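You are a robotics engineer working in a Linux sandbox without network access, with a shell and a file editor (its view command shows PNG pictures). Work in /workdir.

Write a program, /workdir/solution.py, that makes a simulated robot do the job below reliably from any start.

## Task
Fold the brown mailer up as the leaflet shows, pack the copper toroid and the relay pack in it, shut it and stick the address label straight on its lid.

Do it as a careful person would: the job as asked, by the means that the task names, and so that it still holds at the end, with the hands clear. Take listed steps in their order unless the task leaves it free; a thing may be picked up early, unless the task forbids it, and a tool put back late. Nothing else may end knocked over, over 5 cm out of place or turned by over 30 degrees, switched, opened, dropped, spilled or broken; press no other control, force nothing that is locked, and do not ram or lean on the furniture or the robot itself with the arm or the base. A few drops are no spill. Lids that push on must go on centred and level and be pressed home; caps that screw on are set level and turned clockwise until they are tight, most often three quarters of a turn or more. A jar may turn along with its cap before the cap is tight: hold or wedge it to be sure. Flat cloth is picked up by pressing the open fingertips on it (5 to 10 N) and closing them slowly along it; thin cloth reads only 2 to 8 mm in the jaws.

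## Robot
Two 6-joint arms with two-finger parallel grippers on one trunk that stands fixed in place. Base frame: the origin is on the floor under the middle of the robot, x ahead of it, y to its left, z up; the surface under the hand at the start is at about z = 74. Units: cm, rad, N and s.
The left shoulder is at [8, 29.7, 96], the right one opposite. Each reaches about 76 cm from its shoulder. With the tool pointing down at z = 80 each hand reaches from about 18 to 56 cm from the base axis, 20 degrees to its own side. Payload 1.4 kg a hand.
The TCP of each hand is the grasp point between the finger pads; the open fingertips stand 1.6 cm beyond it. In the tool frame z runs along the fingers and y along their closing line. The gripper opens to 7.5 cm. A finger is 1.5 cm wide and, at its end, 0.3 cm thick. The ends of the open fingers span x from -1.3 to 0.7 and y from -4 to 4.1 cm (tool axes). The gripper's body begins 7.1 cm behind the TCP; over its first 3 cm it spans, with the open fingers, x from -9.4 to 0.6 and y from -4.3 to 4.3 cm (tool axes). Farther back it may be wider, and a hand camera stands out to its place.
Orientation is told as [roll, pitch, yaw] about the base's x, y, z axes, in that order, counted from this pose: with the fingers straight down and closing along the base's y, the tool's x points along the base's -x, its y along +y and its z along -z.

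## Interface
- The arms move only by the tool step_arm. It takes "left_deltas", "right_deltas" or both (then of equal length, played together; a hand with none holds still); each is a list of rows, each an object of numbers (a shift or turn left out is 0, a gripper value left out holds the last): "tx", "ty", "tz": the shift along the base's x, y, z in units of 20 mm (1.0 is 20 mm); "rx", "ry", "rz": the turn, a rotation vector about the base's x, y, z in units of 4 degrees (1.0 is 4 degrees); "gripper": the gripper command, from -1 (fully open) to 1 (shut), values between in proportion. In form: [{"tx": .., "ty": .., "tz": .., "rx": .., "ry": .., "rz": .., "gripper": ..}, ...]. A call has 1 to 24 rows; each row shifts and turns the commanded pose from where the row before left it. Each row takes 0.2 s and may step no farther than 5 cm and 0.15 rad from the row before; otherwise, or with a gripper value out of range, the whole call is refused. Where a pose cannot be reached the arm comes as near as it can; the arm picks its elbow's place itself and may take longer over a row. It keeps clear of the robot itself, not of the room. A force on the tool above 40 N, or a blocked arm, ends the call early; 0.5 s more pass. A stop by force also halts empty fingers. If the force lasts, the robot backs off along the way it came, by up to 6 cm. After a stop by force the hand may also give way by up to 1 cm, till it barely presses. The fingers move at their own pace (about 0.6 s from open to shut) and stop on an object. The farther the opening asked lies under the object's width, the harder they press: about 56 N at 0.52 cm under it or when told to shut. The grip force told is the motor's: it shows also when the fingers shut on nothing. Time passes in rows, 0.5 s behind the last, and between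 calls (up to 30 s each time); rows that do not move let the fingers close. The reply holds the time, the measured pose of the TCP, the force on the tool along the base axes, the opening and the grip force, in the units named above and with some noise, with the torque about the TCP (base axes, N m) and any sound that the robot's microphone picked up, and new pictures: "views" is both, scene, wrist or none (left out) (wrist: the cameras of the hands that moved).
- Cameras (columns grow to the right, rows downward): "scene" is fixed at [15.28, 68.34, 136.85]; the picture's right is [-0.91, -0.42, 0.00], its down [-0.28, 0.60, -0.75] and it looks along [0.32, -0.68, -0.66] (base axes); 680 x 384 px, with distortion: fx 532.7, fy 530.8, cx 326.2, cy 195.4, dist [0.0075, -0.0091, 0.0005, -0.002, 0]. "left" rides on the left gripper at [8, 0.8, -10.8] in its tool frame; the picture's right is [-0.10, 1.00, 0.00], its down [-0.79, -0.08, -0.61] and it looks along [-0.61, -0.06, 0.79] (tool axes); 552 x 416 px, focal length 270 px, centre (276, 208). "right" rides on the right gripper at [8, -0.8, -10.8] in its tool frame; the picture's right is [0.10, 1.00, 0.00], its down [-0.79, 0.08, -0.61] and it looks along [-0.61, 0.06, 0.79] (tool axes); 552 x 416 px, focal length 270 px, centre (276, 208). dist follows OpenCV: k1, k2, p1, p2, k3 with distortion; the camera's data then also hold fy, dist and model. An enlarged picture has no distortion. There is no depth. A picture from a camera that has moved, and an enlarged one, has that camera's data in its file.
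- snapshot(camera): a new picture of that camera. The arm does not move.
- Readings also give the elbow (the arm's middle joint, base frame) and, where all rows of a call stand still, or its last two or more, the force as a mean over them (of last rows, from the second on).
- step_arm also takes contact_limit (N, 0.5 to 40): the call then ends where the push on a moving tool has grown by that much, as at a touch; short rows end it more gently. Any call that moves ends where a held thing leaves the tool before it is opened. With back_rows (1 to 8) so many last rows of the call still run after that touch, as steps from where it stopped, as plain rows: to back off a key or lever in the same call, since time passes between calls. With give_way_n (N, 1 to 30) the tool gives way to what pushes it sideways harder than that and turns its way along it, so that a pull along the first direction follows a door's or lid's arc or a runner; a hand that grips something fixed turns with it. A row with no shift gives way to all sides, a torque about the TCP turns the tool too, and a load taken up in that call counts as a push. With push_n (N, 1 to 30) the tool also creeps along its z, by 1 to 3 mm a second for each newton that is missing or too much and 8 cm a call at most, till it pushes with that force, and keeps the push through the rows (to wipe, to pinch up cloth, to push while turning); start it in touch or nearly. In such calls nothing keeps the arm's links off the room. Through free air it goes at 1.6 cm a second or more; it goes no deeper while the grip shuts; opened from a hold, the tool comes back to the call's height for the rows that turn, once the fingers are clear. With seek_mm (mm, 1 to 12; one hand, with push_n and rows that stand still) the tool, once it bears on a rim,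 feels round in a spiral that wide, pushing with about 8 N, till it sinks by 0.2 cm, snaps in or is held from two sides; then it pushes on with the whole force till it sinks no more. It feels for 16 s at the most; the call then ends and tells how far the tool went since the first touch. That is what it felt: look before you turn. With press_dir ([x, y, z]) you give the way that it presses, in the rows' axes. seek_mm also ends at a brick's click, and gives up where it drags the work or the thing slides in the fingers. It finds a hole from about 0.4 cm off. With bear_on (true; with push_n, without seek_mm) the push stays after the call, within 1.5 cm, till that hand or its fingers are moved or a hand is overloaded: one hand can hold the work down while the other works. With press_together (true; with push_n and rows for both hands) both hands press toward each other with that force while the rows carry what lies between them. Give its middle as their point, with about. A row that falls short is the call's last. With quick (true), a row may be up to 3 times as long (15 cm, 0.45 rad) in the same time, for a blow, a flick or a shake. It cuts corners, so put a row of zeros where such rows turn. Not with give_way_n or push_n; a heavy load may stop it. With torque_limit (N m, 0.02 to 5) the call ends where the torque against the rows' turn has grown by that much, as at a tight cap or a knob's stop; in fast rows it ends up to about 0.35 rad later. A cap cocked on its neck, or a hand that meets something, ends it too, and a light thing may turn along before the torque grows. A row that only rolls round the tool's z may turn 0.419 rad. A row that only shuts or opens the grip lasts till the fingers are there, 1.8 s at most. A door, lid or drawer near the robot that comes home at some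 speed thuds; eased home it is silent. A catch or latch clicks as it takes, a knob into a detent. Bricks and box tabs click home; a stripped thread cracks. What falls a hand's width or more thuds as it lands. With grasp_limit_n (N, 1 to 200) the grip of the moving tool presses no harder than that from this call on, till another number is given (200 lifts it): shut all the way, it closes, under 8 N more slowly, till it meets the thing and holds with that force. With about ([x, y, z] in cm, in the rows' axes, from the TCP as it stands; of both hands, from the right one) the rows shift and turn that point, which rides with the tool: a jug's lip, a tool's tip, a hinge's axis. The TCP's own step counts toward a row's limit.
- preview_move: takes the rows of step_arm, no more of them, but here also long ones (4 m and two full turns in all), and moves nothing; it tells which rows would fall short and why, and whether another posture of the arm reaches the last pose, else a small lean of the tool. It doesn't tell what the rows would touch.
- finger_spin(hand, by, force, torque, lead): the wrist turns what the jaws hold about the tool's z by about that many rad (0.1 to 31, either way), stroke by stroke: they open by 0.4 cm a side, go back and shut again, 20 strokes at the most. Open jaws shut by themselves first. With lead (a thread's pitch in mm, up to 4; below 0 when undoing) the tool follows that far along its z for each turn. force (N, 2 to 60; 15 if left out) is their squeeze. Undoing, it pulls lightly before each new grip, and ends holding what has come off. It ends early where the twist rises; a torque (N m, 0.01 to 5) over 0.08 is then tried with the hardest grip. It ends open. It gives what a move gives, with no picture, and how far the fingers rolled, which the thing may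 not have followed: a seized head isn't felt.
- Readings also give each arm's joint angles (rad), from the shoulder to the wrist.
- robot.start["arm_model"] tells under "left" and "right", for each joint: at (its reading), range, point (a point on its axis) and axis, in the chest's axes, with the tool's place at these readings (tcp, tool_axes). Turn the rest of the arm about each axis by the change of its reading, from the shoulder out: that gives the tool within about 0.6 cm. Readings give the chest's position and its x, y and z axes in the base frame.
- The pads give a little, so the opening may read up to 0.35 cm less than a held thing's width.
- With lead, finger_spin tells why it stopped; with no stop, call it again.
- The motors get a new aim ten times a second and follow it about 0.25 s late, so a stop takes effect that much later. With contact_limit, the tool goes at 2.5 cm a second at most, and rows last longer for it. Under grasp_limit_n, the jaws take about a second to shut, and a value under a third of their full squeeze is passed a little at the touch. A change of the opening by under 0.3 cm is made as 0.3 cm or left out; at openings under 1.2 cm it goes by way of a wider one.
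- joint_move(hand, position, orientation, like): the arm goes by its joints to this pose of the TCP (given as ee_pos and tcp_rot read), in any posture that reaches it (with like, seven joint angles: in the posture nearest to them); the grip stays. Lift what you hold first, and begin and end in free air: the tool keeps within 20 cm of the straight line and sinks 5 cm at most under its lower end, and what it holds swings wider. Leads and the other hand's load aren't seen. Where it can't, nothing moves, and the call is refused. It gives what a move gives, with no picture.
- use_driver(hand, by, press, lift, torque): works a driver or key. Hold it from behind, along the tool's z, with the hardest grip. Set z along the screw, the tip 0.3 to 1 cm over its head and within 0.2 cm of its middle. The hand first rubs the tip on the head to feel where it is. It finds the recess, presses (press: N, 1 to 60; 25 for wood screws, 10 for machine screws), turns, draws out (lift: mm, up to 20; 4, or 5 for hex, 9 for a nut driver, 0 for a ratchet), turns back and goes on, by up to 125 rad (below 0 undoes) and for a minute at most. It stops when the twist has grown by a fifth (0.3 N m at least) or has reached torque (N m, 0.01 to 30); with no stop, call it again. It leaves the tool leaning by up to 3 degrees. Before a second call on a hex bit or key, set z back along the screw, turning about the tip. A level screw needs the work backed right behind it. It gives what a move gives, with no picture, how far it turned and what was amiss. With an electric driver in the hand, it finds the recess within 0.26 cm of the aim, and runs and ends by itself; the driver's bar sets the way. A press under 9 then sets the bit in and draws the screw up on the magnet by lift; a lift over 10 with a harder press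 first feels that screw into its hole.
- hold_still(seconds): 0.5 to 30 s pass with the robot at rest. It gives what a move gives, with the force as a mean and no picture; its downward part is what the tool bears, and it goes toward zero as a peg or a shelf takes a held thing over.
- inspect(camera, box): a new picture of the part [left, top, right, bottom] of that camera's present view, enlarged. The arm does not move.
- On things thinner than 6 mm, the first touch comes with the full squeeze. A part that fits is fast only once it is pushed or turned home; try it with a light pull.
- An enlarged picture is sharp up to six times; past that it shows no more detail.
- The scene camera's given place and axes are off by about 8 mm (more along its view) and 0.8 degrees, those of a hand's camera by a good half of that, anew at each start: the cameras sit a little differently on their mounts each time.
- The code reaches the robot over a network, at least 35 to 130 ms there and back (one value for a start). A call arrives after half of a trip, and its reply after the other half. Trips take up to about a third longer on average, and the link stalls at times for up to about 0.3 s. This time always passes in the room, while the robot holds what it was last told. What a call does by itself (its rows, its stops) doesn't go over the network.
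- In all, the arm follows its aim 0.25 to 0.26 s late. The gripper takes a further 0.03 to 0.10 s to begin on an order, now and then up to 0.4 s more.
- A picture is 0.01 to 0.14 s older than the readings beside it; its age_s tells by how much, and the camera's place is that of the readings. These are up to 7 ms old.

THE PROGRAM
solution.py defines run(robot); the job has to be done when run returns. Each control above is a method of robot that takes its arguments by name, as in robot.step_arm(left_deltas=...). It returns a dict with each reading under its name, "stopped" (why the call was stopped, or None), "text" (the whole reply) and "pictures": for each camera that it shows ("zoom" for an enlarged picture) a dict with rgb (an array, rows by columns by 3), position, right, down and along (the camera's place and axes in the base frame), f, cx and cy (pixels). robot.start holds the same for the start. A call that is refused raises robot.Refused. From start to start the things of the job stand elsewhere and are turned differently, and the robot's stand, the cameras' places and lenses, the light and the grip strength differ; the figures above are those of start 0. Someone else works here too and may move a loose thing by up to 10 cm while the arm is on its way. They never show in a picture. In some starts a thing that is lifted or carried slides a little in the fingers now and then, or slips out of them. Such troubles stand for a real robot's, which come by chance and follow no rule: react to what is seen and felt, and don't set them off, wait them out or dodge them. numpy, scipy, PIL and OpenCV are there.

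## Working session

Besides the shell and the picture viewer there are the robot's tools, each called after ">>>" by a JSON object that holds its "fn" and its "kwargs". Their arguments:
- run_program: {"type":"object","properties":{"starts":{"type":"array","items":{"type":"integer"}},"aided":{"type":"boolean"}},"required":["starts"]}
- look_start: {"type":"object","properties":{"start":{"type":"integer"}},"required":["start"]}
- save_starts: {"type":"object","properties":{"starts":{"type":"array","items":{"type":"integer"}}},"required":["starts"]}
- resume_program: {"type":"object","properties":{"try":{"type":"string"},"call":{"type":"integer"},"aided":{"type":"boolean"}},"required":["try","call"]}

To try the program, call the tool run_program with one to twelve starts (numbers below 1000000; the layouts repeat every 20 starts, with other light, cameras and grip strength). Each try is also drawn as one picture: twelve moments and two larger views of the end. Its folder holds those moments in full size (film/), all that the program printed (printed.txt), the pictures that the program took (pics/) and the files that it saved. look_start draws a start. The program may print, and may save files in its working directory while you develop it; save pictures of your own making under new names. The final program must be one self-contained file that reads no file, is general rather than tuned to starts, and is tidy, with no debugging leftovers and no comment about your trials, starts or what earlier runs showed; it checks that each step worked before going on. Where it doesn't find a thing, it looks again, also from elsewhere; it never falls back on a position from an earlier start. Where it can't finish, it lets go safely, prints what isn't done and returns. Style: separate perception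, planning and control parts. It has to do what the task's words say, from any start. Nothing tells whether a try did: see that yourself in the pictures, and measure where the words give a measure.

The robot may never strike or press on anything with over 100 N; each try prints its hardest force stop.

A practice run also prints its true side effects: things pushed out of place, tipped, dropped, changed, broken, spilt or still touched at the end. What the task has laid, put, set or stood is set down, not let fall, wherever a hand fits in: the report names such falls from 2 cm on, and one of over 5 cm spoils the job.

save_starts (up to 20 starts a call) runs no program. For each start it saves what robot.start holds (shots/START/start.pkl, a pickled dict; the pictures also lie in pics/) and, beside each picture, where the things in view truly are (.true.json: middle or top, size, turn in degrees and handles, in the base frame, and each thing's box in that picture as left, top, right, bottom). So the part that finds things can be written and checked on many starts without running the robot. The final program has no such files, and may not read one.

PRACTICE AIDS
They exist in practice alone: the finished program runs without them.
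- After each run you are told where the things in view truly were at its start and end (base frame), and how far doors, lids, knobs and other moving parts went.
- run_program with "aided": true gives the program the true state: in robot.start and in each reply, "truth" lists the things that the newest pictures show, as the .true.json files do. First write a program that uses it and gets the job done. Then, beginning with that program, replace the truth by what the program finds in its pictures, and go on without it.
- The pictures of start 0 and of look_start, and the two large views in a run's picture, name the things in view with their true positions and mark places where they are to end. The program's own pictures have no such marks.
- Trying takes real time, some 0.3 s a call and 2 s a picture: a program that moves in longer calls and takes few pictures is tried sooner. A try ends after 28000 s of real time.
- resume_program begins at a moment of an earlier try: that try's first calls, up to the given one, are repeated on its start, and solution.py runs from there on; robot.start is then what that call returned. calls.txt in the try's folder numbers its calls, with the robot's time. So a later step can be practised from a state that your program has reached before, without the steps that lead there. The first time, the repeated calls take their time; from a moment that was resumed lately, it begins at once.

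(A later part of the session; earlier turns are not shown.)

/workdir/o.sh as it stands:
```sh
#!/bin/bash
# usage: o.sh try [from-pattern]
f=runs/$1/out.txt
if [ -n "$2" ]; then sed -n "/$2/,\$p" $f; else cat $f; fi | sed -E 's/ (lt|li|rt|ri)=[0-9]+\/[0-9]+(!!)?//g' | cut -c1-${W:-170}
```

```bash
cd /workdir && cat src/35_strokes.py src/36_pushes.py
```

```text
# ---------------------------------------------------------------- planning: strokes, in the mailer's frame

OPEN = 7.5
CREASE_MOMENT = 0.7  # N cm, for each cm of crease
PRESS = 20.0  # N: with which a hand holds the blank down
FACE_SLOPE = rad(8)  # of the fingers' outer faces


class Step:
    """One row's aim for one hand: the tool's pose, the opening, and a force to push with at a point of the tool."""

    def __init__(self, target, width=None, force=None, at=(0, 0, TIP)):
        self.target, self.width, self.force, self.at = target, width, force, at

    def within(self, frame):
        return Step(frame @ self.target, self.width, None if self.force is None else frame[:3, :3] @ self.force, self.at)


def raised(tool, height):
    return pose(height * Z) @ tool


class Edge:
    """A spot on the outer edge of a panel that lies on the table, and the arc on which it rises."""

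    def __init__(self, name, spot):
        _, point, self.axis, _ = PANELS[name]
        self.name, self.out = name, np.cross(Z, self.axis)
        self.moment = CREASE_MOMENT * np.ptp(PANELS[name][3] @ self.axis)
        self.length = (vec(*spot, 0) - point) @ self.out
        self.hinge = vec(*spot, CARD / 2) - self.length * self.out

    def direction(self, angle):
        return self.out * math.cos(angle) + Z * math.sin(angle)


class Pinch:
    """Raises a flat panel with one hand: one open finger stands on its parent, the other is shut on its edge,
    and the hand rolls over the standing finger."""

    FIRST_ROLL, WIDTH = rad(8), 4.5
    # From try to try: degrees by which the standing finger is lower, the gap left at the edge, and the press (N).
    TRIES = ((0, 0.45, 19), (0.6, 0.65, 21), (-0.6, 0.55, 21), (1.2, 0.5, 19), (-1.2, 0.7, 20))
    SQUEEZE = dict(grasp_limit_n=20)

    def __init__(self, edge, hand, side, slant, roll):
        self.edge, self.hand, self.roll = edge, hand, rad(roll)
        upright = aimed(Z + side * math.tan(rad(slant)), side)
        outer, self.middle = np.sign(upright[:, 1] @ edge.out) * Y, vec(0.45 * np.sign(slant), 0, TIP)
        self.catching, self.standing = self.middle + 3.73 * outer, self.middle - 3.8 * outer
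        self.axes = rot(-edge.axis * (CARD + 0.03) / OPEN) @ upright
        rolling = self.rolling(self.start(), np.linspace(0, self.roll, 3), 25)
        self.stroke = [Step(raised(self.start(), 2.5), OPEN)] + rolling + [Step(raised(rolling[-1].target, 3), OPEN)]

    def start(self, angle=0.0, attempt=0):
        """The tool's pose before its fingers shut on a panel that stands at this angle."""
        tilt, gap, _ = self.TRIES[attempt % len(self.TRIES)]
        spot = self.edge.hinge * [1, 1, 0] + self.edge.out * (self.edge.length * math.cos(angle) + gap + 0.3 * (angle > 0))
        level = placed(self.axes, spot, self.catching)
        if angle > 0:
            return turn_about(apply(level, self.standing), self.edge.axis * 0.3 * self.edge.length * math.sin(angle) / OPEN) @ level
        return turn_about(apply(level, self.middle), self.edge.axis * rad(tilt)) @ level

    def rolling(self, start, rolls, press):
        return [Step(turn_about(apply(start, self.standing), self.edge.axis * roll) @ start, self.WIDTH, -Z * press, self.standing)
                for roll in rolls]

    def fits(self, room, frame, angles):
        return (apply(frame @ self.start(), self.catching)[0] > room.things["table"].edge + 0.6
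                and room.allows(self.hand, [step.within(frame) for step in self.stroke], standing_card(frame, [angles], family(self.edge.name))))


class Press:
    """Holds the mailer down with the shut fingertips."""

    def __init__(self, axes, point, force=PRESS, width=0.0, touched=()):
        lowest = tip_corner(axes, -Z) * [1, abs(axes[2, 1]) > 0.05, 1]
        self.tool, self.force, self.width, self.touched = placed(axes, point, lowest), -Z * force, width, touched
        self.approach = raised(self.tool, 2)

    def taking(self):
        return [Step(raised(self.tool, 1))] + touch_down(self.tool, -self.force[2])

    def loosening(self):
        return []

    def leaving(self):
        return [Step(self.tool, force=-Z * press) for press in (5, 0)] + [Step(raised(self.tool, z)) for z in (0.5, 1.5, 3)]


def leaning_axes(side, near, out, back, turn):
    """Tool axes that lean by so many degrees toward two directions, the camera being turned from the second toward the first."""
    return aimed(Z + side * math.tan(rad(out)) + near * math.tan(rad(back)), near * math.cos(rad(turn)) + side * math.sin(rad(turn)))


def presses(hand, points, frame, height=CARD, force=PRESS, touched=()):
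    """Ways for one hand to press on one of these points, the more upright ones first."""
    side = frame[:3, :3].T @ Y * -SIDES[hand]
    near = frame[:3, :3].T @ -X
    leans = [(15, 15), (25, 0), (25, 25), (5, 30), (25, -15), (38, 0), (35, 25), (15, 40), (38, -20), (48, 0), (45, 30),
             (54, 0), (54, 25)]
    axes = [leaning_axes(side, near, *lean, turn) for lean in leans for turn in (45, 0, 90)]
    return [Press(a, vec(*point, height), force, 0.0, touched) for point in points for a in axes]


class Grip:
    """Holds the mailer by the faces of a panel."""

    width = 5.0

    def __init__(self, tool, touched, first, force=5, reach_in=5.0):
        """`first` is the pose in which the panel is taken."""
        self.tool, self.touched, self.first, self.force, self.reach_in = tool, touched, first, -Z * force, reach_in
        self.approach = self.first @ pose(-reach_in * Z)

    def taking(self):
        return ([Step(blend(self.approach, self.first, share)) for share in (0.2, 0.5, 0.76, 1, 1)]
                + [Step(self.first, 0)] * 4 + self.setting())

    def setting(self):
        return [Step(blend(self.first, self.tool, share), force=self.force) for share in np.linspace(0.2, 1, 5)]

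    def loosening(self):
        return [Step(self.tool, 0, self.force * 0.3)] + [Step(self.tool, self.width)] * 2

    def leaving(self):
        return [Step(self.tool @ pose(-Z * self.reach_in * k)) for k in (0.2, 0.6, 1)]


class FrontGrip(Grip):
    """Holds the mailer by its front wall, and sets that wall upright."""

    def __init__(self, hand, angles, along, slant, height=2.8, width=5.0):
        side, self.hand, self.width, self.wall = SIDES[hand] * X, hand, width, angles["front"]
        flat = placed(aimed(-Y + side * math.tan(rad(slant)), side), vec(0, -HALF_WIDTH - height, CARD / 2) + along * side, (0, 0, TIP))
        upright, first = (panel_poses({"front": wall})["front"] @ flat for wall in (rad(89), self.wall))
        super().__init__(upright, ("front",), first, 9, np.interp(slant, [38, 57], [5, 6.5]))

    def lifting(self, tilts):
        """Steps that tilt the mailer about its back edge by so many degrees."""
        return [Step(tilted(rad(tilt)) @ self.tool) for tilt in tilts]

    def rocking(self, tilts):
        """Steps that tilt the mailer about its edge on this hand's side by so many degrees."""
        s = SIDES[self.hand]
        return [Step(turn_about(s * HALF_LENGTH * X, s * rad(tilt) * Y) @ self.tool) for tilt in tilts]


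def front_grips(hand, angles):
    return [FrontGrip(hand, angles, along, slant) for slant in (28, 38) for along in (4.4, 3.2)]


class Fold:
    """Folds a raised panel right over with the flat of the shut fingers while the other hand holds the blank."""

    DEPTH = 1.8

    def __init__(self, edge, hand, side, slant, lean, anchors):
        """The fingers slant to one side, and lean outward, by so many degrees."""
        self.edge, self.hand, self.anchors, self.hold = edge, hand, anchors, None
        self.axes = aimed(Z + edge.out * math.tan(rad(lean)) + side * math.tan(rad(slant)), side)
        self.face = rad(90 - lean) + FACE_SLOPE
        self.corner = tip_corner(self.axes, -edge.out - Z)
        self.stroke = [Step(self.tool(rad(angle), depth, beyond))
                       for angle, depth, beyond in ((25, 1.4, 1), (65, 1.6, 0), (110, self.DEPTH, 0), (155, self.DEPTH, 0))]

    def tool(self, angle, depth=0.0, beyond=0.0):
        """The tool's pose with the panel's edge lying on the finger, `depth` above its tip."""
        edge = self.edge
        tip = (edge.hinge + edge.length * edge.direction(angle) - depth * edge.direction(max(angle, self.face))
               - CARD / 2 * edge.direction(angle + math.pi / 2))
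        return placed(self.axes, tip + beyond * edge.out, self.corner)

    def fits(self, room, frame, angles):
        """Whether both hands have room with the mailer in this frame; chooses the holding hand's pose."""
        holder, name = OTHER[self.hand], self.edge.name
        if not room.allows(self.hand, [step.within(frame) for step in self.stroke], standing_card(frame, [angles], family(name))):
            return False
        swept = [{name: angle} for angle in rad([45, 70, 90, 110, 135, 160])]
        self.hold = choose_hold(room, holder, frame, presses(holder, self.anchors, frame), self.stroke, swept)
        return self.hold is not None


class Together:
    """Strokes of several kinds that must all have room; of each kind the first that has is chosen."""

    def __init__(self, *kinds):
        self.kinds, self.chosen = kinds, []

    def fits(self, room, frame, angles):
        found = (fitting(room, frame, ways, angles) for ways in self.kinds)
        self.chosen = list(itertools.takewhile(bool, found))
        return len(self.chosen) == len(self.kinds)


def pinches(hands):
    """The ways to raise the flat front wall, the preferred ones first."""
    return [Pinch(Edge("front", (along * SIDES[hand], -10.2)), hand, SIDES[hand] * X, slant, roll)
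            for roll in (30, 25) for hand in hands for slant in (0, 8, 15) for along in (3.5, 7)]


def front_folds():
    """The ways to fold the raised front wall over."""
    return [Fold(Edge("front", (along * s, -10.2)), hand, s * X, slant, lean, [(-2 * s, 2.6), (-4 * s, 2.6)])
            for lean in (0, -10) for slant in (12, 22, 30) for along in (5.5, 7.5) for hand, s in SIDES.items()]


def touch_down(tool, press, at=(0, 0, TIP)):
    """Steps that bring the fingertips down on a spot and press."""
    return [Step(raised(tool, z)) for z in (0.5, 0.15)] + [Step(tool, force=-Z * press * k, at=at) for k in (0.3, 0.65, 1, 1)]
def _finger_surface():
    """Points over the finger on the tool's +y side, with the jaws shut."""
    points = []
    for back in np.r_[np.arange(0, 3, 0.25), np.arange(3, 7.3, 0.5)]:
        low, high, thickness = finger_section(back)
        points += [(x, y, TIP - back) for x in np.linspace(low, high, 3 + int(2 * (high - low))) for y in (0, thickness)]
    return np.array(points)


FINGER_SURFACE = _finger_surface()


def leaning(side, back, camera):
    """Tool axes with the wrist so many degrees toward the mailer's right and toward its front."""
    return aimed(Z + X * math.tan(rad(side)) - Y * math.tan(rad(back)), camera)


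class Stage:
    """A moment of a push: hinge angles (degrees), the fingertip's spot on the panel, the tool's axes, the force,
    how far the finger stays off the panel, and the opening."""

    def __init__(self, angles, spot, axes, force=0.0, off=0.0, width=0.0):
        self.angles, self.spot, self.axes, self.force, self.off, self.width = angles, vec(*spot), axes, force, off, width

    def toward(self, other, share):
        mix = lambda a, b: a + (b - a) * share
        return Stage({name: mix(angle, other.angles[name]) for name, angle in self.angles.items()},
                     mix(self.spot, other.spot), blend(pose(rotation=self.axes), pose(rotation=other.axes), share)[:3, :3],
                     mix(self.force, other.force), mix(self.off, other.off), mix(self.width, other.width))


class Push:
    """Turns panels by pushing on the outside of one of them with a finger, while the other hand holds the mailer."""

    GAIN, CORRECTIONS = 1.2, 2  # N for each cm that the finger trails, and how often that is made up at a stage

    def __init__(self, hand, panel, angles, stages, returns, holds, finger=0, touched=(), reach_in=4.5):
        """`returns` are the stages on the way back; `finger` picks one of the open fingers by its side of the tool;
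        `touched` are further panels that the fingers may touch; `holds` gives the other hand's choices for a frame."""
        self.hand, self.panel, self.rest, self.stages, self.returns = hand, panel, angles, stages, returns
        self.holds, self.finger, self.touched, self.hold, self.reach_in = holds, finger, [panel, *touched], None, reach_in

    def tip(self, stage):
        return vec(0, self.finger * stage.width / 2, TIP)

    def angles(self, stage):
        return {**self.rest, **{name: rad(angle) for name, angle in stage.angles.items()}}

    def normal(self, stage):
        return panel_poses(self.angles(stage))[self.panel][:3, 2]

    def step(self, stage, more=np.zeros(3)):
        """The step at which the finger lies against the panel, by its tip or by its face."""
        panel = panel_poses(self.angles(stage))[self.panel]
        tool = placed(stage.axes, apply(panel, vec(*stage.spot, 0)), self.tip(stage))
        sides = [self.finger] if stage.width else (-1, 1)
        surface = np.vstack([(FINGER_SURFACE + Y * stage.width / 2) * [1, side, 1] for side in sides])
        local = apply(inv(panel) @ tool, surface)
        through = np.where(inside_polygon(PANELS[self.panel][3], local), local[:, 2], -np.inf)
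        first = np.argmax(through)
        return Step(pose(-panel[:3, 2] * (through[first] + stage.off)) @ tool, stage.width,
                    panel[:3, :3] @ self.force(stage) + more, surface[first])

    def force(self, stage):
        """The finger's force, in the axes of the flat blank."""
        return stage.force * Z

    def between(self, a, b, stride=0.9):
        """The stages after a up to b, one for each row."""
        stages = (a, a.toward(b, 0.5), b)
        tools = [self.step(stage).target for stage in stages]
        tips = [apply(tool, self.tip(stage)) for tool, stage in zip(tools, stages)]
        count = math.ceil(max(np.linalg.norm(np.diff(tips, axis=0), axis=1).sum() / stride, gap(tools[0], tools[2])[1] / 0.07, 1))
        return [a.toward(b, (i + 1) / count) for i in range(count)]

    def drawn_back(self, stage, share=1.0):
        return self.step(stage).target @ pose(-Z * self.reach_in * share)

    def fits(self, room, frame, _):
        """Whether both hands have room with the mailer in this frame; chooses the holding hand's pose."""
        stages = self.stages[:1] + [a.toward(b, share) for a, b in zip(self.stages, self.stages[1:]) for share in (0.5, 1)]
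        stroke = [self.step(stage) for stage in stages]
        ends = [Step(self.drawn_back(stage), stage.width) for stage in (self.stages[0], self.returns[-1])]
        if not room.allows(self.hand, [step.within(frame) for step in stroke + ends], None):
            return False
        states = [self.angles(stage) for stage in stages]
        others = [name for name in PANEL_NAMES if name not in self.touched]
< truncated lines 298-311 >
...el that is gripped by its faces; the stages give the tool's axes in the flat blank."""

    def step(self, stage, more=np.zeros(3)):
        panel = panel_poses(self.angles(stage))[self.panel]
        return Step(panel @ placed(stage.axes, vec(*stage.spot, CARD / 2), (0, 0, TIP)), stage.width, more)


def pressing(hand, points):
    return lambda frame: presses(hand, points, frame)


def among(holds):
    return lambda _: holds


def card_gap(postures, card, balls):
    """Least distance from some of a hand's balls to these points of card."""
    return (cKDTree(card).query(postures.centres[balls])[0] - postures.radii[balls]).min() if len(card) else np.inf


def back_wall_pushes(angles, end):
    """The ways to lift the back wall over by the side edge of the tuck."""
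    start = deg(angles["back"])
    for lean, back in ((48, 20), (48, 35), (48, 45)):
        for hand, s in SIDES.items():
            stage = lambda wall, force, off=0.0: Stage(
                {"back": wall, "lid": 9 * force, "tuck": 2 * force}, (5.6 * s, 21),
                leaning(s * lean, np.interp(wall, [20, 80], [back, 0]), -Y), force, off)
            stages = [stage(start, 0, np.interp(start, [7, 14], [0, 1.5]))]
            stages += [stage(wall, 0.9) for wall in np.linspace(start + 12, end, math.ceil((end - start) / 30))]
            anchors = [(-u * s, -2.5) for u in (12, 13.5, 16.5)] + [(-7 * s, -2), (-7.8 * s, -3)] * (end < 90)
            yield Push(hand, "tuck", angles, stages, [stage(0.56 * end, 0, 0.8)], pressing(OTHER[hand], anchors))


class BaseTilt:
    """Starts the crease of the flat back wall: one hand presses that wall down, the other tilts the base up by the front wall
    and then goes under the tuck."""

    LEAST_SET = rad(15)

    def __init__(self, grip, tilt, end):
        self.hand, self.grip, self.tilt, self.end = grip.hand, grip, tilt, end
        self.hold = self.push = None

    def fits(self, room, frame, angles):
        holder, tilts = OTHER[self.hand], np.linspace(0, self.tilt, 4)
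        stroke = [Step(self.grip.approach, self.grip.width)] + self.grip.lifting(tilts)
        if not room.allows(self.hand, [step.within(frame) for step in stroke], None):
            return False
        states = [{**angles, "front": rad(89), "tilt": tilt, "back": tilt} for tilt in rad(tilts)]
        spots = [(u * SIDES[holder], 6.3) for u in (6.5, 10.5)]
        self.hold = choose_hold(room, holder, frame, presses(holder, spots, frame), stroke, states)
        if self.hold is None:
            return False
        raised_wall = {**angles, "back": self.LEAST_SET}
        self.push = fitting(room, frame, (push for push in back_wall_pushes(raised_wall, self.end) if push.hand == self.hand), raised_wall)
        return self.push is not None


def base_tilts(angles):
    grips = [FrontGrip(hand, angles, *grip) for grip in ((4.4, 38), (3.4, 48, 3.3), (2.6, 57, 3.7)) for hand in HANDS]
    return [BaseTilt(grip, tilt, end) for end in (132, 100) for tilt in (56, 50) for grip in grips]


def front_wall_raisings(hands, angles):
    """The ways to fold the front wall over, and before that to raise it if it is too flat to get behind."""
    return [Together(front_folds()) if angles["front"] > rad(15) else Together(front_folds(), pinches(hands))]


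def back_wall_uprightings(angles):
    """The ways to hold the back wall against its ears' stop, so that it stays nearly upright."""
    for push in back_wall_pushes(angles, 97):
        push.returns[0].angles["back"] = 84
        yield push


def wall_creases(angles):
    """The ways to press the raised back wall as far over as it goes, so that it will stay upright."""
    for lean, back, u in ((52, -14, 0), (58, -14, 0), (52, -20, 2)):
        for hand, s in SIDES.items():
            stage = lambda wall, force, off=0.0: Stage({"back": wall, "lid": 3 * force}, (u * s, 13.2),
                                                       leaning(s * lean, np.interp(wall, [75, 105, 145], [back, 0, 8]), -Y), force, off)
            stages = [stage(deg(angles["back"]), 0, 1.5), stage(105, 0.6), stage(130, 1.2), stage(143, 3.5)]
            yield Push(hand, "lid", angles, stages, [stage(110, 0), stage(84, 0, 1)],
                       pressing(OTHER[hand], [(-u * s, -2.5) for u in (12, 13.5, 16.5)]), touched=["tuck"])


def back_ear_pushes(side, angles, end=152):
    """The ways to sweep an ear of the back wall round until it nearly lies on that wall."""
    name, s = side + " back ear", SIDES[side]
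    start = deg(angles[name])
    for lean, back, turn in ((55, 46, 100), (53, 40, 90)):
        axes = leaning(s * lean, back, s * heading(rad(-s * turn)))
        stage = lambda ear, force, off=0.0: Stage({name: ear, "back": np.interp(ear, [60, 150], [91, 72])},
                                                  (11.6 * s, HALF_WIDTH + np.interp(ear, [0, 156], [2.4, 1.9])), axes, force, off)
        stages = [stage(start, 0, 1.6)] + [stage(ear, np.interp(ear, [30, 90], [2.2, 1.5]))
                                           for ear in np.linspace(start + 25, end, math.ceil((end - start) / 32))]
        yield Push(side, name, {**angles, "front": rad(89)}, stages, [stage(120, 0), stage(88, 0, 0.7)],
                   among(front_grips(OTHER[side], angles)))


def front_ear_swings(side, angles):
    """The ways to grip an ear of the front wall from above and turn it round."""
    name, s = side + " front ear", SIDES[side]
    for end, slant, start in ((160, 0, 20), (156, 8, 24), (160, 0, 32)):
        axes = aimed(-Y - s * X * math.tan(rad(slant)), -s * X)
        stage = lambda ear, width=0: Stage({name: ear}, (11.5 * s, -7.1), axes, 0, 0, width)
        start = max(start, deg(angles[name]))
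        yield Swing(side, name, angles, [stage(start, 5), stage(start), stage(90), stage(end)], [stage(94), stage(94, 2.5)],
                    pressing(OTHER[side], [(-u * s, v) for u, v in ((5, 0), (12, 0), (13.5, -2.5))]), touched=["front"])


def roll_pushes(side, angles):
    """The ways to raise a side wall and curl its strip over the ears, ending with a finger on either side of it."""
    s = SIDES[side]
    names = [side + part for part in (" outer", " top", " inner")]
    for back in (31, 36, 25):
        def stage(wall, top, inner, reach, lean, force, width=0.0):
            return Stage(dict(zip(names, (wall, top, inner))), (s * (15.11 + reach), np.interp(wall, [15, 70], [-2.5, 0])),
                         leaning(s * lean, np.interp(wall, [20, 90], [5, back]), -Y), force, 0, width)
        stages = [stage(5, 4, 3, 4.4, 52, 0), stage(15, 12, 6, 4.2, 48, 0.7), stage(40, 22, 10, 3.6, 32, 0.7),
                  stage(65, 22, 10, 3.6, 15, 0.7), stage(88, 24, 10, 3.6, 5, 0.8), stage(92, 48, 12, 3.6, 0, 1.6, 3.0),
                  stage(91, 76, 12, 3.8, 0, 1.6, 5.8), stage(90, 96, 20, 4.0, 0, 1.6, 5.2),
                  stage(90, 96, 48, 4.2, 0, 1.6, 3.8), stage(90, 90, 70, 4.2, 0, 1.6, 2.4)]
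        yield Push(side, names[2], {**angles, "front": rad(89)}, stages, stages[-1:], among(front_grips(OTHER[side], angles)), s,
                   names[:2] + [side + " front ear", side + " back ear"])


def rolls(sides, angles):
    return (push for side in sides for push in roll_pushes(side, angles))


def across(side, slant):
    """Tool axes for gripping a panel by its faces, with the wrist toward the blank's back and so far to one side."""
    return aimed(Y * math.cos(rad(slant)) + SIDES[side] * X * math.sin(rad(slant)), SIDES[side] * X - Y)


def tuck_grips(hand, angles, then):
    """Holds on the flat tuck's side edge, which take the lid from some hinge angles to others."""
    flats = [placed(across(hand, slant), vec(5.6 * SIDES[hand], 20.8, CARD / 2), (0, 0, TIP)) for slant in (79, 85)]
    return [Grip(panel_poses(then)["tuck"] @ flat, ("tuck",), panel_poses(angles)["tuck"] @ flat, 1, 3.4) for flat in flats]


def leaned(angles, lean):
    """The hinge angles once the lid has been taken to a slope in degrees, with the back wall giving its share."""
    wall = angles["back"] + 0.35 * (rad(lean) - slope(angles, "lid"))
    return {**angles, "back": wall, "lid": rad(lean) - wall}


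def swing(hand, name, angles, spot, axes, course, holds):
    """Grips a panel and takes it through a course of slopes for the lid and angles for itself; the last is its rest."""
    def stage(state, width=0):
        lid = leaned(angles, state[0])
        return Stage({"back": deg(lid["back"]), "lid": deg(lid["lid"]), name: state[1]}, spot, axes, 0, 0, width)
    return Swing(hand, name, angles, [stage(course[0], 5.5)] + [stage(state) for state in course[:-1]],
                 [stage(course[-1]), stage(course[-1], 2.5)], among(holds), touched=["lid", "tuck", hand + " wing"])


def wing_swings(side, angles):
    """The ways to crease a wing while the other hand holds the lid upright, with the tuck bent out of the way."""
    name, held = side + " wing", {**angles, "tuck": angles["tuck"] - rad(11)}
    for end in (152, 148, 143):
        course = [(88, angle) for angle in (deg(angles[name]), 75, end, 92)]
        for slant in (35, 32):
            yield swing(side, name, held, (11.7 * SIDES[side], 15.3), across(side, slant), course,
                        tuck_grips(OTHER[side], angles, leaned(held, 88)))


def tuck_swings(angles):
    """The ways to crease the tuck, while the other hand tilts the mailer back to bring the turn within the wrist's range."""
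    for tilt in (20, 24, 28, 32):
        for slant in (60, 50, 72):
            for hand, s in SIDES.items():
                stage = lambda tuck, share, width=0: Stage({"tilt": tilt * share, "lid": -4 * share, "tuck": tuck}, (5.7 * s, 21.1),
                                                           across(hand, slant), 0, 0, width)
                start, grips = deg(angles["tuck"]), [FrontGrip(OTHER[hand], angles, 2.6, low, 3.7, 3.2) for low in (59, 55)]
                yield Swing(hand, "tuck", angles, [stage(start, 0, 5), stage(start, 0), stage(max(start, 45), 0.7), stage(109, 1)],
                            [stage(75, 0.5), stage(60, 0), stage(60, 0, 2)], among(grips),
                            touched=["lid", hand + " wing"], reach_in=3.6)


def lid_presses(hand, frame, spot, force):
    """Ways to press on the level lid."""
    return presses(hand, [spot], frame, HEIGHT + CARD, force, ("lid", "tuck", "left wing", "right wing"))


def lid_press(room, frame, spot, force, hands=HANDS):
    """The first hand and hold with room for pressing on a spot of the lid, or None."""
    return next(((hand, hold) for hand in hands for hold in lid_presses(hand, frame, spot, force)
                 if room.allows(hand, [Step(hold.tool, 0, hold.force).within(frame)], None)), None)


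class FrontStop:
    """A finger before the front wall, for the mailer to lean on."""

    width, touched = 0.0, ("front",)

    def __init__(self, axes, along):
        self.tool = placed(axes, vec(along, -HALF_WIDTH, 3.2), tip_corner(axes, Y))
        self.force, self.approach = Y * 0.01, pose(vec(0, -2, 2)) @ self.tool

    def taking(self):
        return [Step(pose(vec(0, -y, z)) @ self.tool) for y, z in ((2, 1), (1.8, 0), (1.2, 0), (0.6, 0), (0, 0))]

    def loosening(self):
        return []

    def leaving(self):
        return [Step(pose(vec(0, -y, 0)) @ self.tool @ pose(-back * Z)) for y, back in ((0.5, 0), (1, 1), (1, 3), (1, 5), (1, 7))]


class Shutting:
    """Shuts the lid with one open hand: its front finger bends the tuck in, the other closes on the lid behind it,
    the wedge so held is led in behind the front wall, and the rear finger presses the lid down. The other hand keeps
    the mailer from sliding while the lid is steep."""

    REACH, WIDE = 3.6, 5.6  # of the fingertips beyond the tuck's crease, and their opening at first

    def __init__(self, hand, angles, side, first):
        """The wrist leans to the side throughout, and at first by so many degrees to the front."""
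        self.hand, self.rest, self.hold = hand, angles, None
        self.upright = aimed(Z + SIDES[hand] * X * math.tan(rad(side)), SIDES[hand] * X)
        start, bent = vec(deg(angles["lid"]), deg(angles["tuck"]), first), vec(10, 100, -20)
        wedge = lambda lid, tuck: (lid + tuck / 2 - 90, 2 * self.REACH * math.cos(rad(tuck / 2)))
        mixes = lambda a, b, count: np.linspace(a, b, count + 1)[1:]
        self.approach = raised(self.step("tuck", start[:2], first, self.WIDE).target, 2.5)
        self.bending = [Step(raised(self.approach, -down), self.WIDE) for down in (1, 1.8, 2.4)]
        self.bending += [self.step("tuck", row[:2], row[2], self.WIDE, row[3]) for row in mixes([*start, 0.8], [*bent, 2.5], 7)]
        self.bending += [self.step("tuck", row[:2], *row[2:], 2.5) for row in mixes([*bent, self.WIDE], [18, 102, *wedge(18, 102)], 4)]
        self.leaning = [self.step("lid", state, *wedge(*state), 2.5, np.interp(state[0], [20, 50], [2.5, 1.3]))
                        for state in mixes([18, 102], [46, 108], 8)]
        self.leading = [self.step("lid", state, *wedge(*state), 3, 0.7) for state in ((49, 113), (52, 117), (55, 117), (58, 115))]
        self.leading += [self.step("lid", (lid, 90), 26, 3.8, 3.5) for lid in mixes(58, 72, 4)]
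        self.pressing = [self.step("lid", (lid, 90), lean, width, 4) for lid, lean, width in mixes([72, 26, 3.8], [77, 0, 4.4], 5)]
        self.pressing += [self.step("lid", (lid, 90), 0, width, force) for lid, width, force in (
            (78, 5.4, 5), (79, 6.4, 5), (83, 6.4, 6), (87, 6.4, 8), (90, 6.4, 10), (90, 6.4, 13), (90, 6.4, 13))]

    def state(self, lid, tuck):
        return {**self.rest, "lid": rad(lid), "tuck": rad(tuck)}

    def step(self, panel, state, lean, width, down=0.0, forward=0.0):
        """The step with a fingertip on the tuck or the lid, at these angles of the two; the wrist leans to the front."""
        way, axes = 1 if panel == "tuck" else -1, rot(X * rad(lean)) @ self.upright
        spot = vec(SIDES[self.hand], PANELS["tuck"][1][1] + way * self.REACH, 0)
        tip = vec(0.6, -way * np.sign(self.upright[1, 1]) * width / 2, TIP)
        return Step(placed(axes, apply(panel_poses(self.state(*state))[panel], spot), tip), width, -Z * down - Y * forward, tip)

    def fits(self, room, frame, _):
        held = [Step(self.approach, self.WIDE)] + self.bending[::3] + self.leaning[::-4]
        if not room.allows(self.hand, [step.within(frame) for step in held + self.leading[::-3] + self.pressing[::2]], None):
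            return False
        s = -SIDES[self.hand]
        stops = [FrontStop(leaning(s * side, front, s * X), s * along) for along in (1, 2.5) for side in (48, 56) for front in (14, 24)]
        self.hold = choose_hold(room, OTHER[self.hand], frame, stops, held, [self.rest, self.state(46, 106)])
        return self.hold is not None


def shuttings(angles):
    return (Shutting(hand, angles, side, first) for first in (-8, 4) for side in (30, 40) for hand in HANDS)
```

```bash
cd /workdir && W=220 ./o.sh 135_start121 "TASK tuck" | head -50; sed -n 1,200p exp/live.py
```

```text
TASK tuck call 564 t 1114 real 1424 cpu 134
  look[567] box [ 37.5   0.8 -92.1] err [-0.1  0.3 -0.1]
  look[571] box [ 37.    1.  -91.1] err [-0.5  0.5  0.9] TILT 3 lg=88/91
     gripped[573] r tip [ 5.5  5.1 16.5] w 0.21 f [-2.2, -1.3, 1.6]  
     at[574] r tip [ 5.2  8.6 15.5] w 0.21 f [7.1, 0.2, 1.1] angles [19.6 -2.8 45. ] lag [ 0.5  0.6 -0.1] more [0. 0. 0.] 
     at[575] r tip [ 5.1  9.9 13.6] w 0.21 f [-1.8, -2.5, 5.4] angles [ 28  -4 109] lag [ 0.6  0.  -0.8] more [0. 0. 0.] 
     pushed[576] r tip [ 5.1  9.9 13.6] w 0.21 f [-1.8, -2.5, 5.4]  
  obs[585] box [  32.7    3.3 -108.9] err [-0.1  0.2  0.1] tuck=55/55 lg=73/92!! rg=87/86
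TASK lid call 585 t 1179 real 1526 cpu 140
  move [  32.7    3.3 -108.9] -> [ 37.5   0.  -92. ]
  look[589] box [  32.7    3.3 -108.9] err [-0.1  0.2  0.1] lg=73/92!!
  obs[599] box [ 37.3   0.2 -91.8] err [-0.1  0.3  0.2] tuck=55/54 lg=73/87!! rg=87/87
  look[603] box [ 37.3   0.2 -91.8] err [-0.1  0.3  0.2] lg=73/87!!
  look[606] box [ 37.5   0.2 -92.3] err [ 0.1  0.3 -0.3]
     wedged[607] l tip [-0.5  1.2 12.1] w 4.58 f [10.0, -2.5, 2.2]  
     kept[611] l tip [-0.7  0.4 11.3] w 4.43 f [0.7, -2.2, 3.5] lag [ 0.2  0.1 -0. ] more [-0.2  1.5 -0.6] 
     kept[615] l tip [-0.7 -0.  10.5] w 4.38 f [6.3, 0.7, -0.8] lag [ 0.2 -0.1  0.2] more [1.1 0.7 0.6] 
   [616] stopped in row 3 (left hand): the held thing left the tool; the commanded pose is now the measured one
     kept[620] l tip [-0.5 -0.2 10.1] w 4.26 f [5.9, 1.3, 6.9] lag [ 0.  -0.4 -0.1] more [ 1.  -2.4 -0.6] 
   [621] stopped in row 3 (left hand): the held thing left the tool; the commanded pose is now the measured one
     kept[623] l tip [-0.5 -1.   9.4] w 4.26 f [2.0, 4.6, 5.1] lag [-0.  -0.1 -0.1] more [ 0.9 -2.8 -0.9] 
     leaned[623] l tip [-0.5 -1.   9.4] w 4.26 f [2.0, 4.6, 5.1]  
   [624] stopped in row 4 (left hand): the held thing left the tool; the commanded pose is now the measured one
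     kept[628] l tip [-0.5 -1.1  8.7] w 3.65 f [6.6, -3.4, -0.6] lag [-0.1 -0.2 -0. ] more [-1.1 -2.2 -0.9] 
     kept[631] l tip [-0.6 -1.3  8.1] w 3.73 f [6.2, -2.3, 0.9] lag [-0.  -0.2 -0.1] more [-1.1 -3.7 -1.5] 
     kept[635] l tip [-0.7 -1.6  7.8] w 3.74 f [5.3, -0.6, 3.5] lag [ 0.1 -0.2 -0.3] more [-0.4 -5.1 -3.2] 
     kept[639] l tip [-0.7 -1.7  7.7] w 3.74 f [2.8, 2.5, 8.7] lag [ 0.1 -0.4 -0.8] more [ 0.2 -7.  -7.1] 
lid: something is in the hand's way
     trouble: rg=87 tuck=66 front=90 lid=8 back=90 lg=78 ['shut', 'shut', 'keep_to']
  obs[648] box [ 33.7  -0.3 -93.2] err [-0.1  0.2 -0.2] lid=8/9 tuck=66/65 lg=78/84!! rg=87/87
TASK lid call 648 t 1271 real 1666 cpu 149
  move [ 33.7  -0.3 -93.2] -> [ 37.5   0.  -92. ]
lid: no room to slide the mailer
     trouble: tuck=66 rg=87 lg=78 lid=8 ['shut', 'stroke', 'prepare', '<lambda>', '_', 'move', '__init__']
  obs[655] box [ 33.6  -0.3 -93.3] err [-0.2  0.2 -0.3] lid=8/8 tuck=66/67 lg=78/82 rg=87/87
TASK lid call 655 t 1279 real 1685 cpu 154
  move [ 33.6  -0.3 -93.3] -> [ 37.5   0.  -92. ]
lid: no room to slide the mailer
     trouble: tuck=66 rg=87 lg=78 lid=8 ['shut', 'stroke', 'prepare', '<lambda>', '_', 'move', '__init__']
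  obs[662] box [ 33.7  -0.3 -93.2] err [-0.1  0.2 -0.2] lid=8/8 tuck=66/67 lg=78/82 rg=87/87
TASK lid call 662 t 1288 real 1704 cpu 159
  move [ 33.7  -0.3 -93.2] -> [ 37.5   0.  -92. ]
lid: no room to slide the mailer
     trouble: tuck=66 rg=87 lg=78 lid=8 ['shut', 'stroke', 'prepare', '<lambda>', '_', 'move', '__init__']
  obs[669] box [ 33.6  -0.3 -93.2] err [-0.2  0.2 -0.2] lid=8/8 tuck=66/67 lg=78/81 rg=87/87
TASK left wing call 669 t 1297 real 1715 cpu 164
left wing: there is no room for the hands
     trouble: tuck=66 rg=87 lg=78 lid=8 ['fold_wing', 'stroke', 'prepare']
  obs[676] box [ 33.6  -0.3 -93.3] err [-0.2  0.2 -0.3] lid=8/8 tuck=66/67 lg=78/80 rg=87/87
TASK left wing call 676 t 1330 real 1793 cpu 219
import pickle,time,os,traceback
np.set_printoptions(precision=2,suppress=True,linewidth=200)
AL=lambda n:n.replace(' wall top',' top').replace(' lid wing',' wing').replace(' wall','').replace(' flap','')
AB=lambda n:''.join(w[0] for w in n.replace('wing','g').split()) if ' ' in n else n
FR=lambda f:None if f is None else np.r_[f[:2,3],deg(yaw_of(f))].round(1)
T0=time.time()
import builtins
def print(*a,**k):
    with open("out.txt","a") as f: builtins.print(*a,file=f)
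class Spy:
    def __init__(s,robot,n=0): s.r=robot; s.n=n; s.start=robot.start; s.Refused=robot.Refused; s.truth={}; s.fresh={}; s.t=0; s.eat(robot.start)
    def eat(s,r):
        s.fresh.update({t['name'].replace('brown mailer ',''):t for t in (r.get('truth') or [])}); s.truth.update(s.fresh); s.t=r.get('time',s.t)
    def __getattr__(s,name):
        def f(**k):
            s.n+=1; r=getattr(s.r,name)(**k)
            if name not in('snapshot','inspect'): s.fresh={}
            s.eat(r)
            if 'left_ee_pos' in r and name!='snapshot':
                open('log.txt','a').write('%d %.1f %s '%(s.n,r['time'],''.join(h[0]+str(len(k[h+'_deltas'])) for h in HANDS if h+'_deltas' in k) or name)+' | '.join('%s w%.2f f%s'%(r[h+'_ee_pos'],r[h+'_grip_width'],r[h+'_wrist_force']) for h in HANDS)+'\n')
            for l in r['text'].split('\n'):
                if name not in('inspect','snapshot') and l.strip() and not l.startswith(('time','left_','right_','chest','truth','picture','stops so far','left joints','right joints')): print('   [%d] %s'%(s.n,l[:110]))
            return r
        return f
def overlay(belief,p,name,polys=()):
    im=cv2.cvtColor(p.rgb,cv2.COLOR_RGB2BGR).copy(); poses=Model(belief.box,belief.angles).poses
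    for c in [apply(t,c[3]) for t,c in zip(poses,PANELS.values())]+list(polys):
        cv2.polylines(im,[np.clip(p.project(c)*16,-1e5,1e5).astype('i4')],True,(0,255,0),1,cv2.LINE_AA,4)
    cv2.imwrite(name+'.jpg',im)
def compare(w,tag):
    fr=w.rig.robot.fresh; T={AL(n):t['now'] for n,t in fr.items() if 'now' in t}; m=fr.get('brown mailer'); A=w.belief.angles; b=FR(w.belief.box)
    s='  %s[%d] box %s'%(tag,w.rig.robot.n,b)
    if m: s+=' err %s%s'%(np.r_[b[:2]-m['centre'][:2],(b[2]-m['yaw']+180)%360-180].round(1),' TILT %s'%m['tilt'] if m['tilt'] else '')
    if T: s+=' '+' '.join('%s=%d/%d%s'%(AB(n),T[n],deg(A[n]),'!!'*int(abs(T[n]-deg(A[n]))>5)) for n in HINGES if n in T and (abs(T[n]-deg(A[n]))>2.5 or (tag=='obs' and abs(T[n])>3 and n not in w.locked)))
    else: s+=' '+' '.join('%s=%d'%(AB(n),deg(A[n])) for n in HINGES if tag=='obs' and abs(A[n])>.05 and n not in w.locked)
    print(s,flush=True)
def keep(w,pics,before,tag,**more):
    n=w.rig.robot.n
    pickle.dump(dict(pics=[{k:v for k,v in p.__dict__.items() if k not in('smooth','warmth','colours')} for p in pics],mean=before.mean,cov=before.cov,truth=dict(w.rig.robot.fresh),**more),open('k%03d_%s.pkl'%(n,tag),'wb'))
    for p in pics: overlay(w.belief,p,'s%03d_%s_%s'%(n,tag,p.source))
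def hook(cls,name):
    def deco(f):
        old=getattr(cls,name); setattr(cls,name,lambda s,*a,**k:f(old,s,*a,**k))
    return deco
PICS=[]; PEEK=set()
@hook(Rig,'picture')
def _(old,s,*a):
    p=old(s,*a); PICS.append(p); return p
@hook(Watcher,'look')
def _(old,s,*hands):
    PICS.clear(); b=s.belief.copy()
    try: old(s,*hands)
    finally: compare(s,'look'); keep(s,PICS,b,'look')
@hook(Watcher,'observe')
def _(old,s,hinges=()):
    PICS.clear(); b=s.belief.copy(); old(s,hinges); compare(s,'obs'); keep(s,PICS,b,'obs',hinges=hinges,locked=set(s.locked))
@hook(Watcher,'survey')
def _(old,s):
    PICS.clear()
    try: old(s)
    finally: keep(s,PICS,s.belief,'survey')
    compare(s,'survey'); print('   edge',s.table.edge,'label',FR(s.label),[(i.name,FR(f)) for i,f in s.places.items()])
@hook(Watcher,'sight_item')
def _(old,s,item,hand):
    PICS.clear(); r=old(s,item,hand); t=s.rig.robot.fresh.get(item.name,{}); print('  item',item.name,r,FR(s.places[item]),t.get('centre'),t.get('yaw')); keep(s,PICS,s.belief,'item'); return r
@hook(Watcher,'contents')
def _(old,s):
    PICS.clear(); r=old(s); fr=s.rig.robot.fresh; print('  contents',[i.name for i in r],[(apply(inv(s.belief.box),fr[i.name]['centre']),fr[i.name]['tilt']) for i in ITEMS if i.name in fr]); keep(s,PICS,s.belief,'contents'); return r
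@hook(Watcher,'sight_label')
def _(old,s,hand,frame,*a,**k):
    PICS.clear(); r=old(s,hand,frame,*a,**k); t=s.rig.robot.fresh.get('address label',{})
    print('  label',hand,None if r is None else np.r_[r[:3,3],deg(yaw_of(r))],t.get('centre'),t.get('yaw'),t.get('tilt')); keep(s,PICS,s.belief,'label',frame=frame)
    for p in PICS: overlay(s.belief,p,'s%03d_label_%s'%(s.rig.robot.n,p.source),[apply(frame if r is None else r,LABEL_HALF*np.array([[1,1,0],[1,-1,0],[-1,-1,0],[-1,1,0]]))])
    return r
def snap(w,tag):
    p=w.close_up('scene',apply(w.belief.box,np.array([(u,v,z) for u in(-16,16) for v in(-9,12) for z in(0,12)])))
    if p is not None: cv2.imwrite('s%03d_%s.jpg'%(w.rig.robot.n,tag.replace(' ','_')),p.rgb[...,::-1])
    return ' '.join('%s=%d'%(AB(AL(n)),t['now']) for n,t in w.rig.robot.fresh.items() if 'now' in t and abs(t['now'])>3 and AL(n) not in w.locked)
BOTH=set()
def note(s,tag,hand,**v):
    if tag in BOTH:
        PICS.clear(); ps=[s.rig.picture(h) for h in HANDS]; keep(s.watcher,ps,s.belief,tag,hand=hand)
    a=s.arms[hand]; B=inv(s.belief.box); r=s.rig.reply
    print('     %s[%d] %s tip %s w %.2f f %s'%(tag,s.rig.robot.n,hand[0],apply(B@a.tool,FINGERTIP).round(1),a.opening,r[hand+'_wrist_force']),' '.join('%s %s'%(k,np.round(x,1)) for k,x in v.items()),snap(s.watcher,tag) if tag in PEEK else '',flush=True)
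Bench.note=note
@hook(Bench,'back_off')
def _(old,s):
    print('     trouble:',snap(s.watcher,'trouble'),[l.name for l in traceback.extract_tb(__import__('sys').exc_info()[2])][1:]); old(s)
@hook(Job,'move')
def _(old,s,goal):
    print('  move',FR(s.belief.box),'->',FR(goal)); old(s,goal)
def save(job,name):
    rig,w=job.rig,job.watcher
    pickle.dump(dict(n=rig.robot.n,start={k:v for k,v in rig.robot.start.items()},mean=job.belief.mean,cov=job.belief.cov,reply={k:v for k,v in rig.reply.items() if k!='pictures'},
      arms={h:{k:v for k,v in a.__dict__.items() if k not in('belief','kinematics')} for h,a in rig.arms.items()},table=w.table.__dict__,places={i.name:f for i,f in w.places.items()},label=w.label,locked=w.locked,
      job={k:v for k,v in job.__dict__.items() if k not in('rig','belief','room','watcher','bench','handling','peel','layout')},layout=job.layout and job.layout.__dict__),open(name,'wb'))
def restore(robot,path):
    st=pickle.load(open(path,'rb')); spy=Spy(robot,st['n']); spy.start=st['start']; job=Job(spy); w=job.watcher
    job.belief.mean,job.belief.cov=st['mean'],st['cov']; job.rig.reply=st['reply']; job.__dict__.update(st['job'])
    if st.get('layout'): job.layout=Layout.__new__(Layout); job.layout.__dict__.update(st['layout'])
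    for h,a in job.rig.arms.items(): a.__dict__.update(st['arms'][h])
    tb=Table.__new__(Table); tb.__dict__.update(st['table']); job.room.things['table']=tb; w.note_label(st['label']); w.locked=st['locked']
    for i in ITEMS:
        if i.name in st['places']: w.note_item(i,st['places'][i.name])
    return job
STOP=[]; CAP=[2400]
@hook(Job,'next_task')
def _(old,s):
    t=old(s); save(s,'cp%03d.pkl'%s.rig.robot.n); print('TASK',t and t[0],'call',s.rig.robot.n,'t %.0f'%s.rig.robot.t,'real %.0f cpu %.0f'%(time.time()-T0,time.process_time()),flush=True)
    return None if t and (t[0] in STOP or time.time()-T0>CAP[0]) else t
real_run=run
FROM=[None]
def run(robot):
    try:
        if robot.start['time']>1: resume(robot,*FROM)
        else: real_run(Spy(robot))
    except Exception: print('CRASH',traceback.format_exc()[-1500:])
def resume(robot,tr,n,retry=True):
    job=restore(robot,'/workdir/runs/%s/cp%03d.pkl'%(tr,n))
    try: job.work(); print('DONE')
    except Trouble as t: print('Not done:',t); job.bench.back_off()
    job.rig.travel(**{h:rest_pose(h) for h in HANDS})
```

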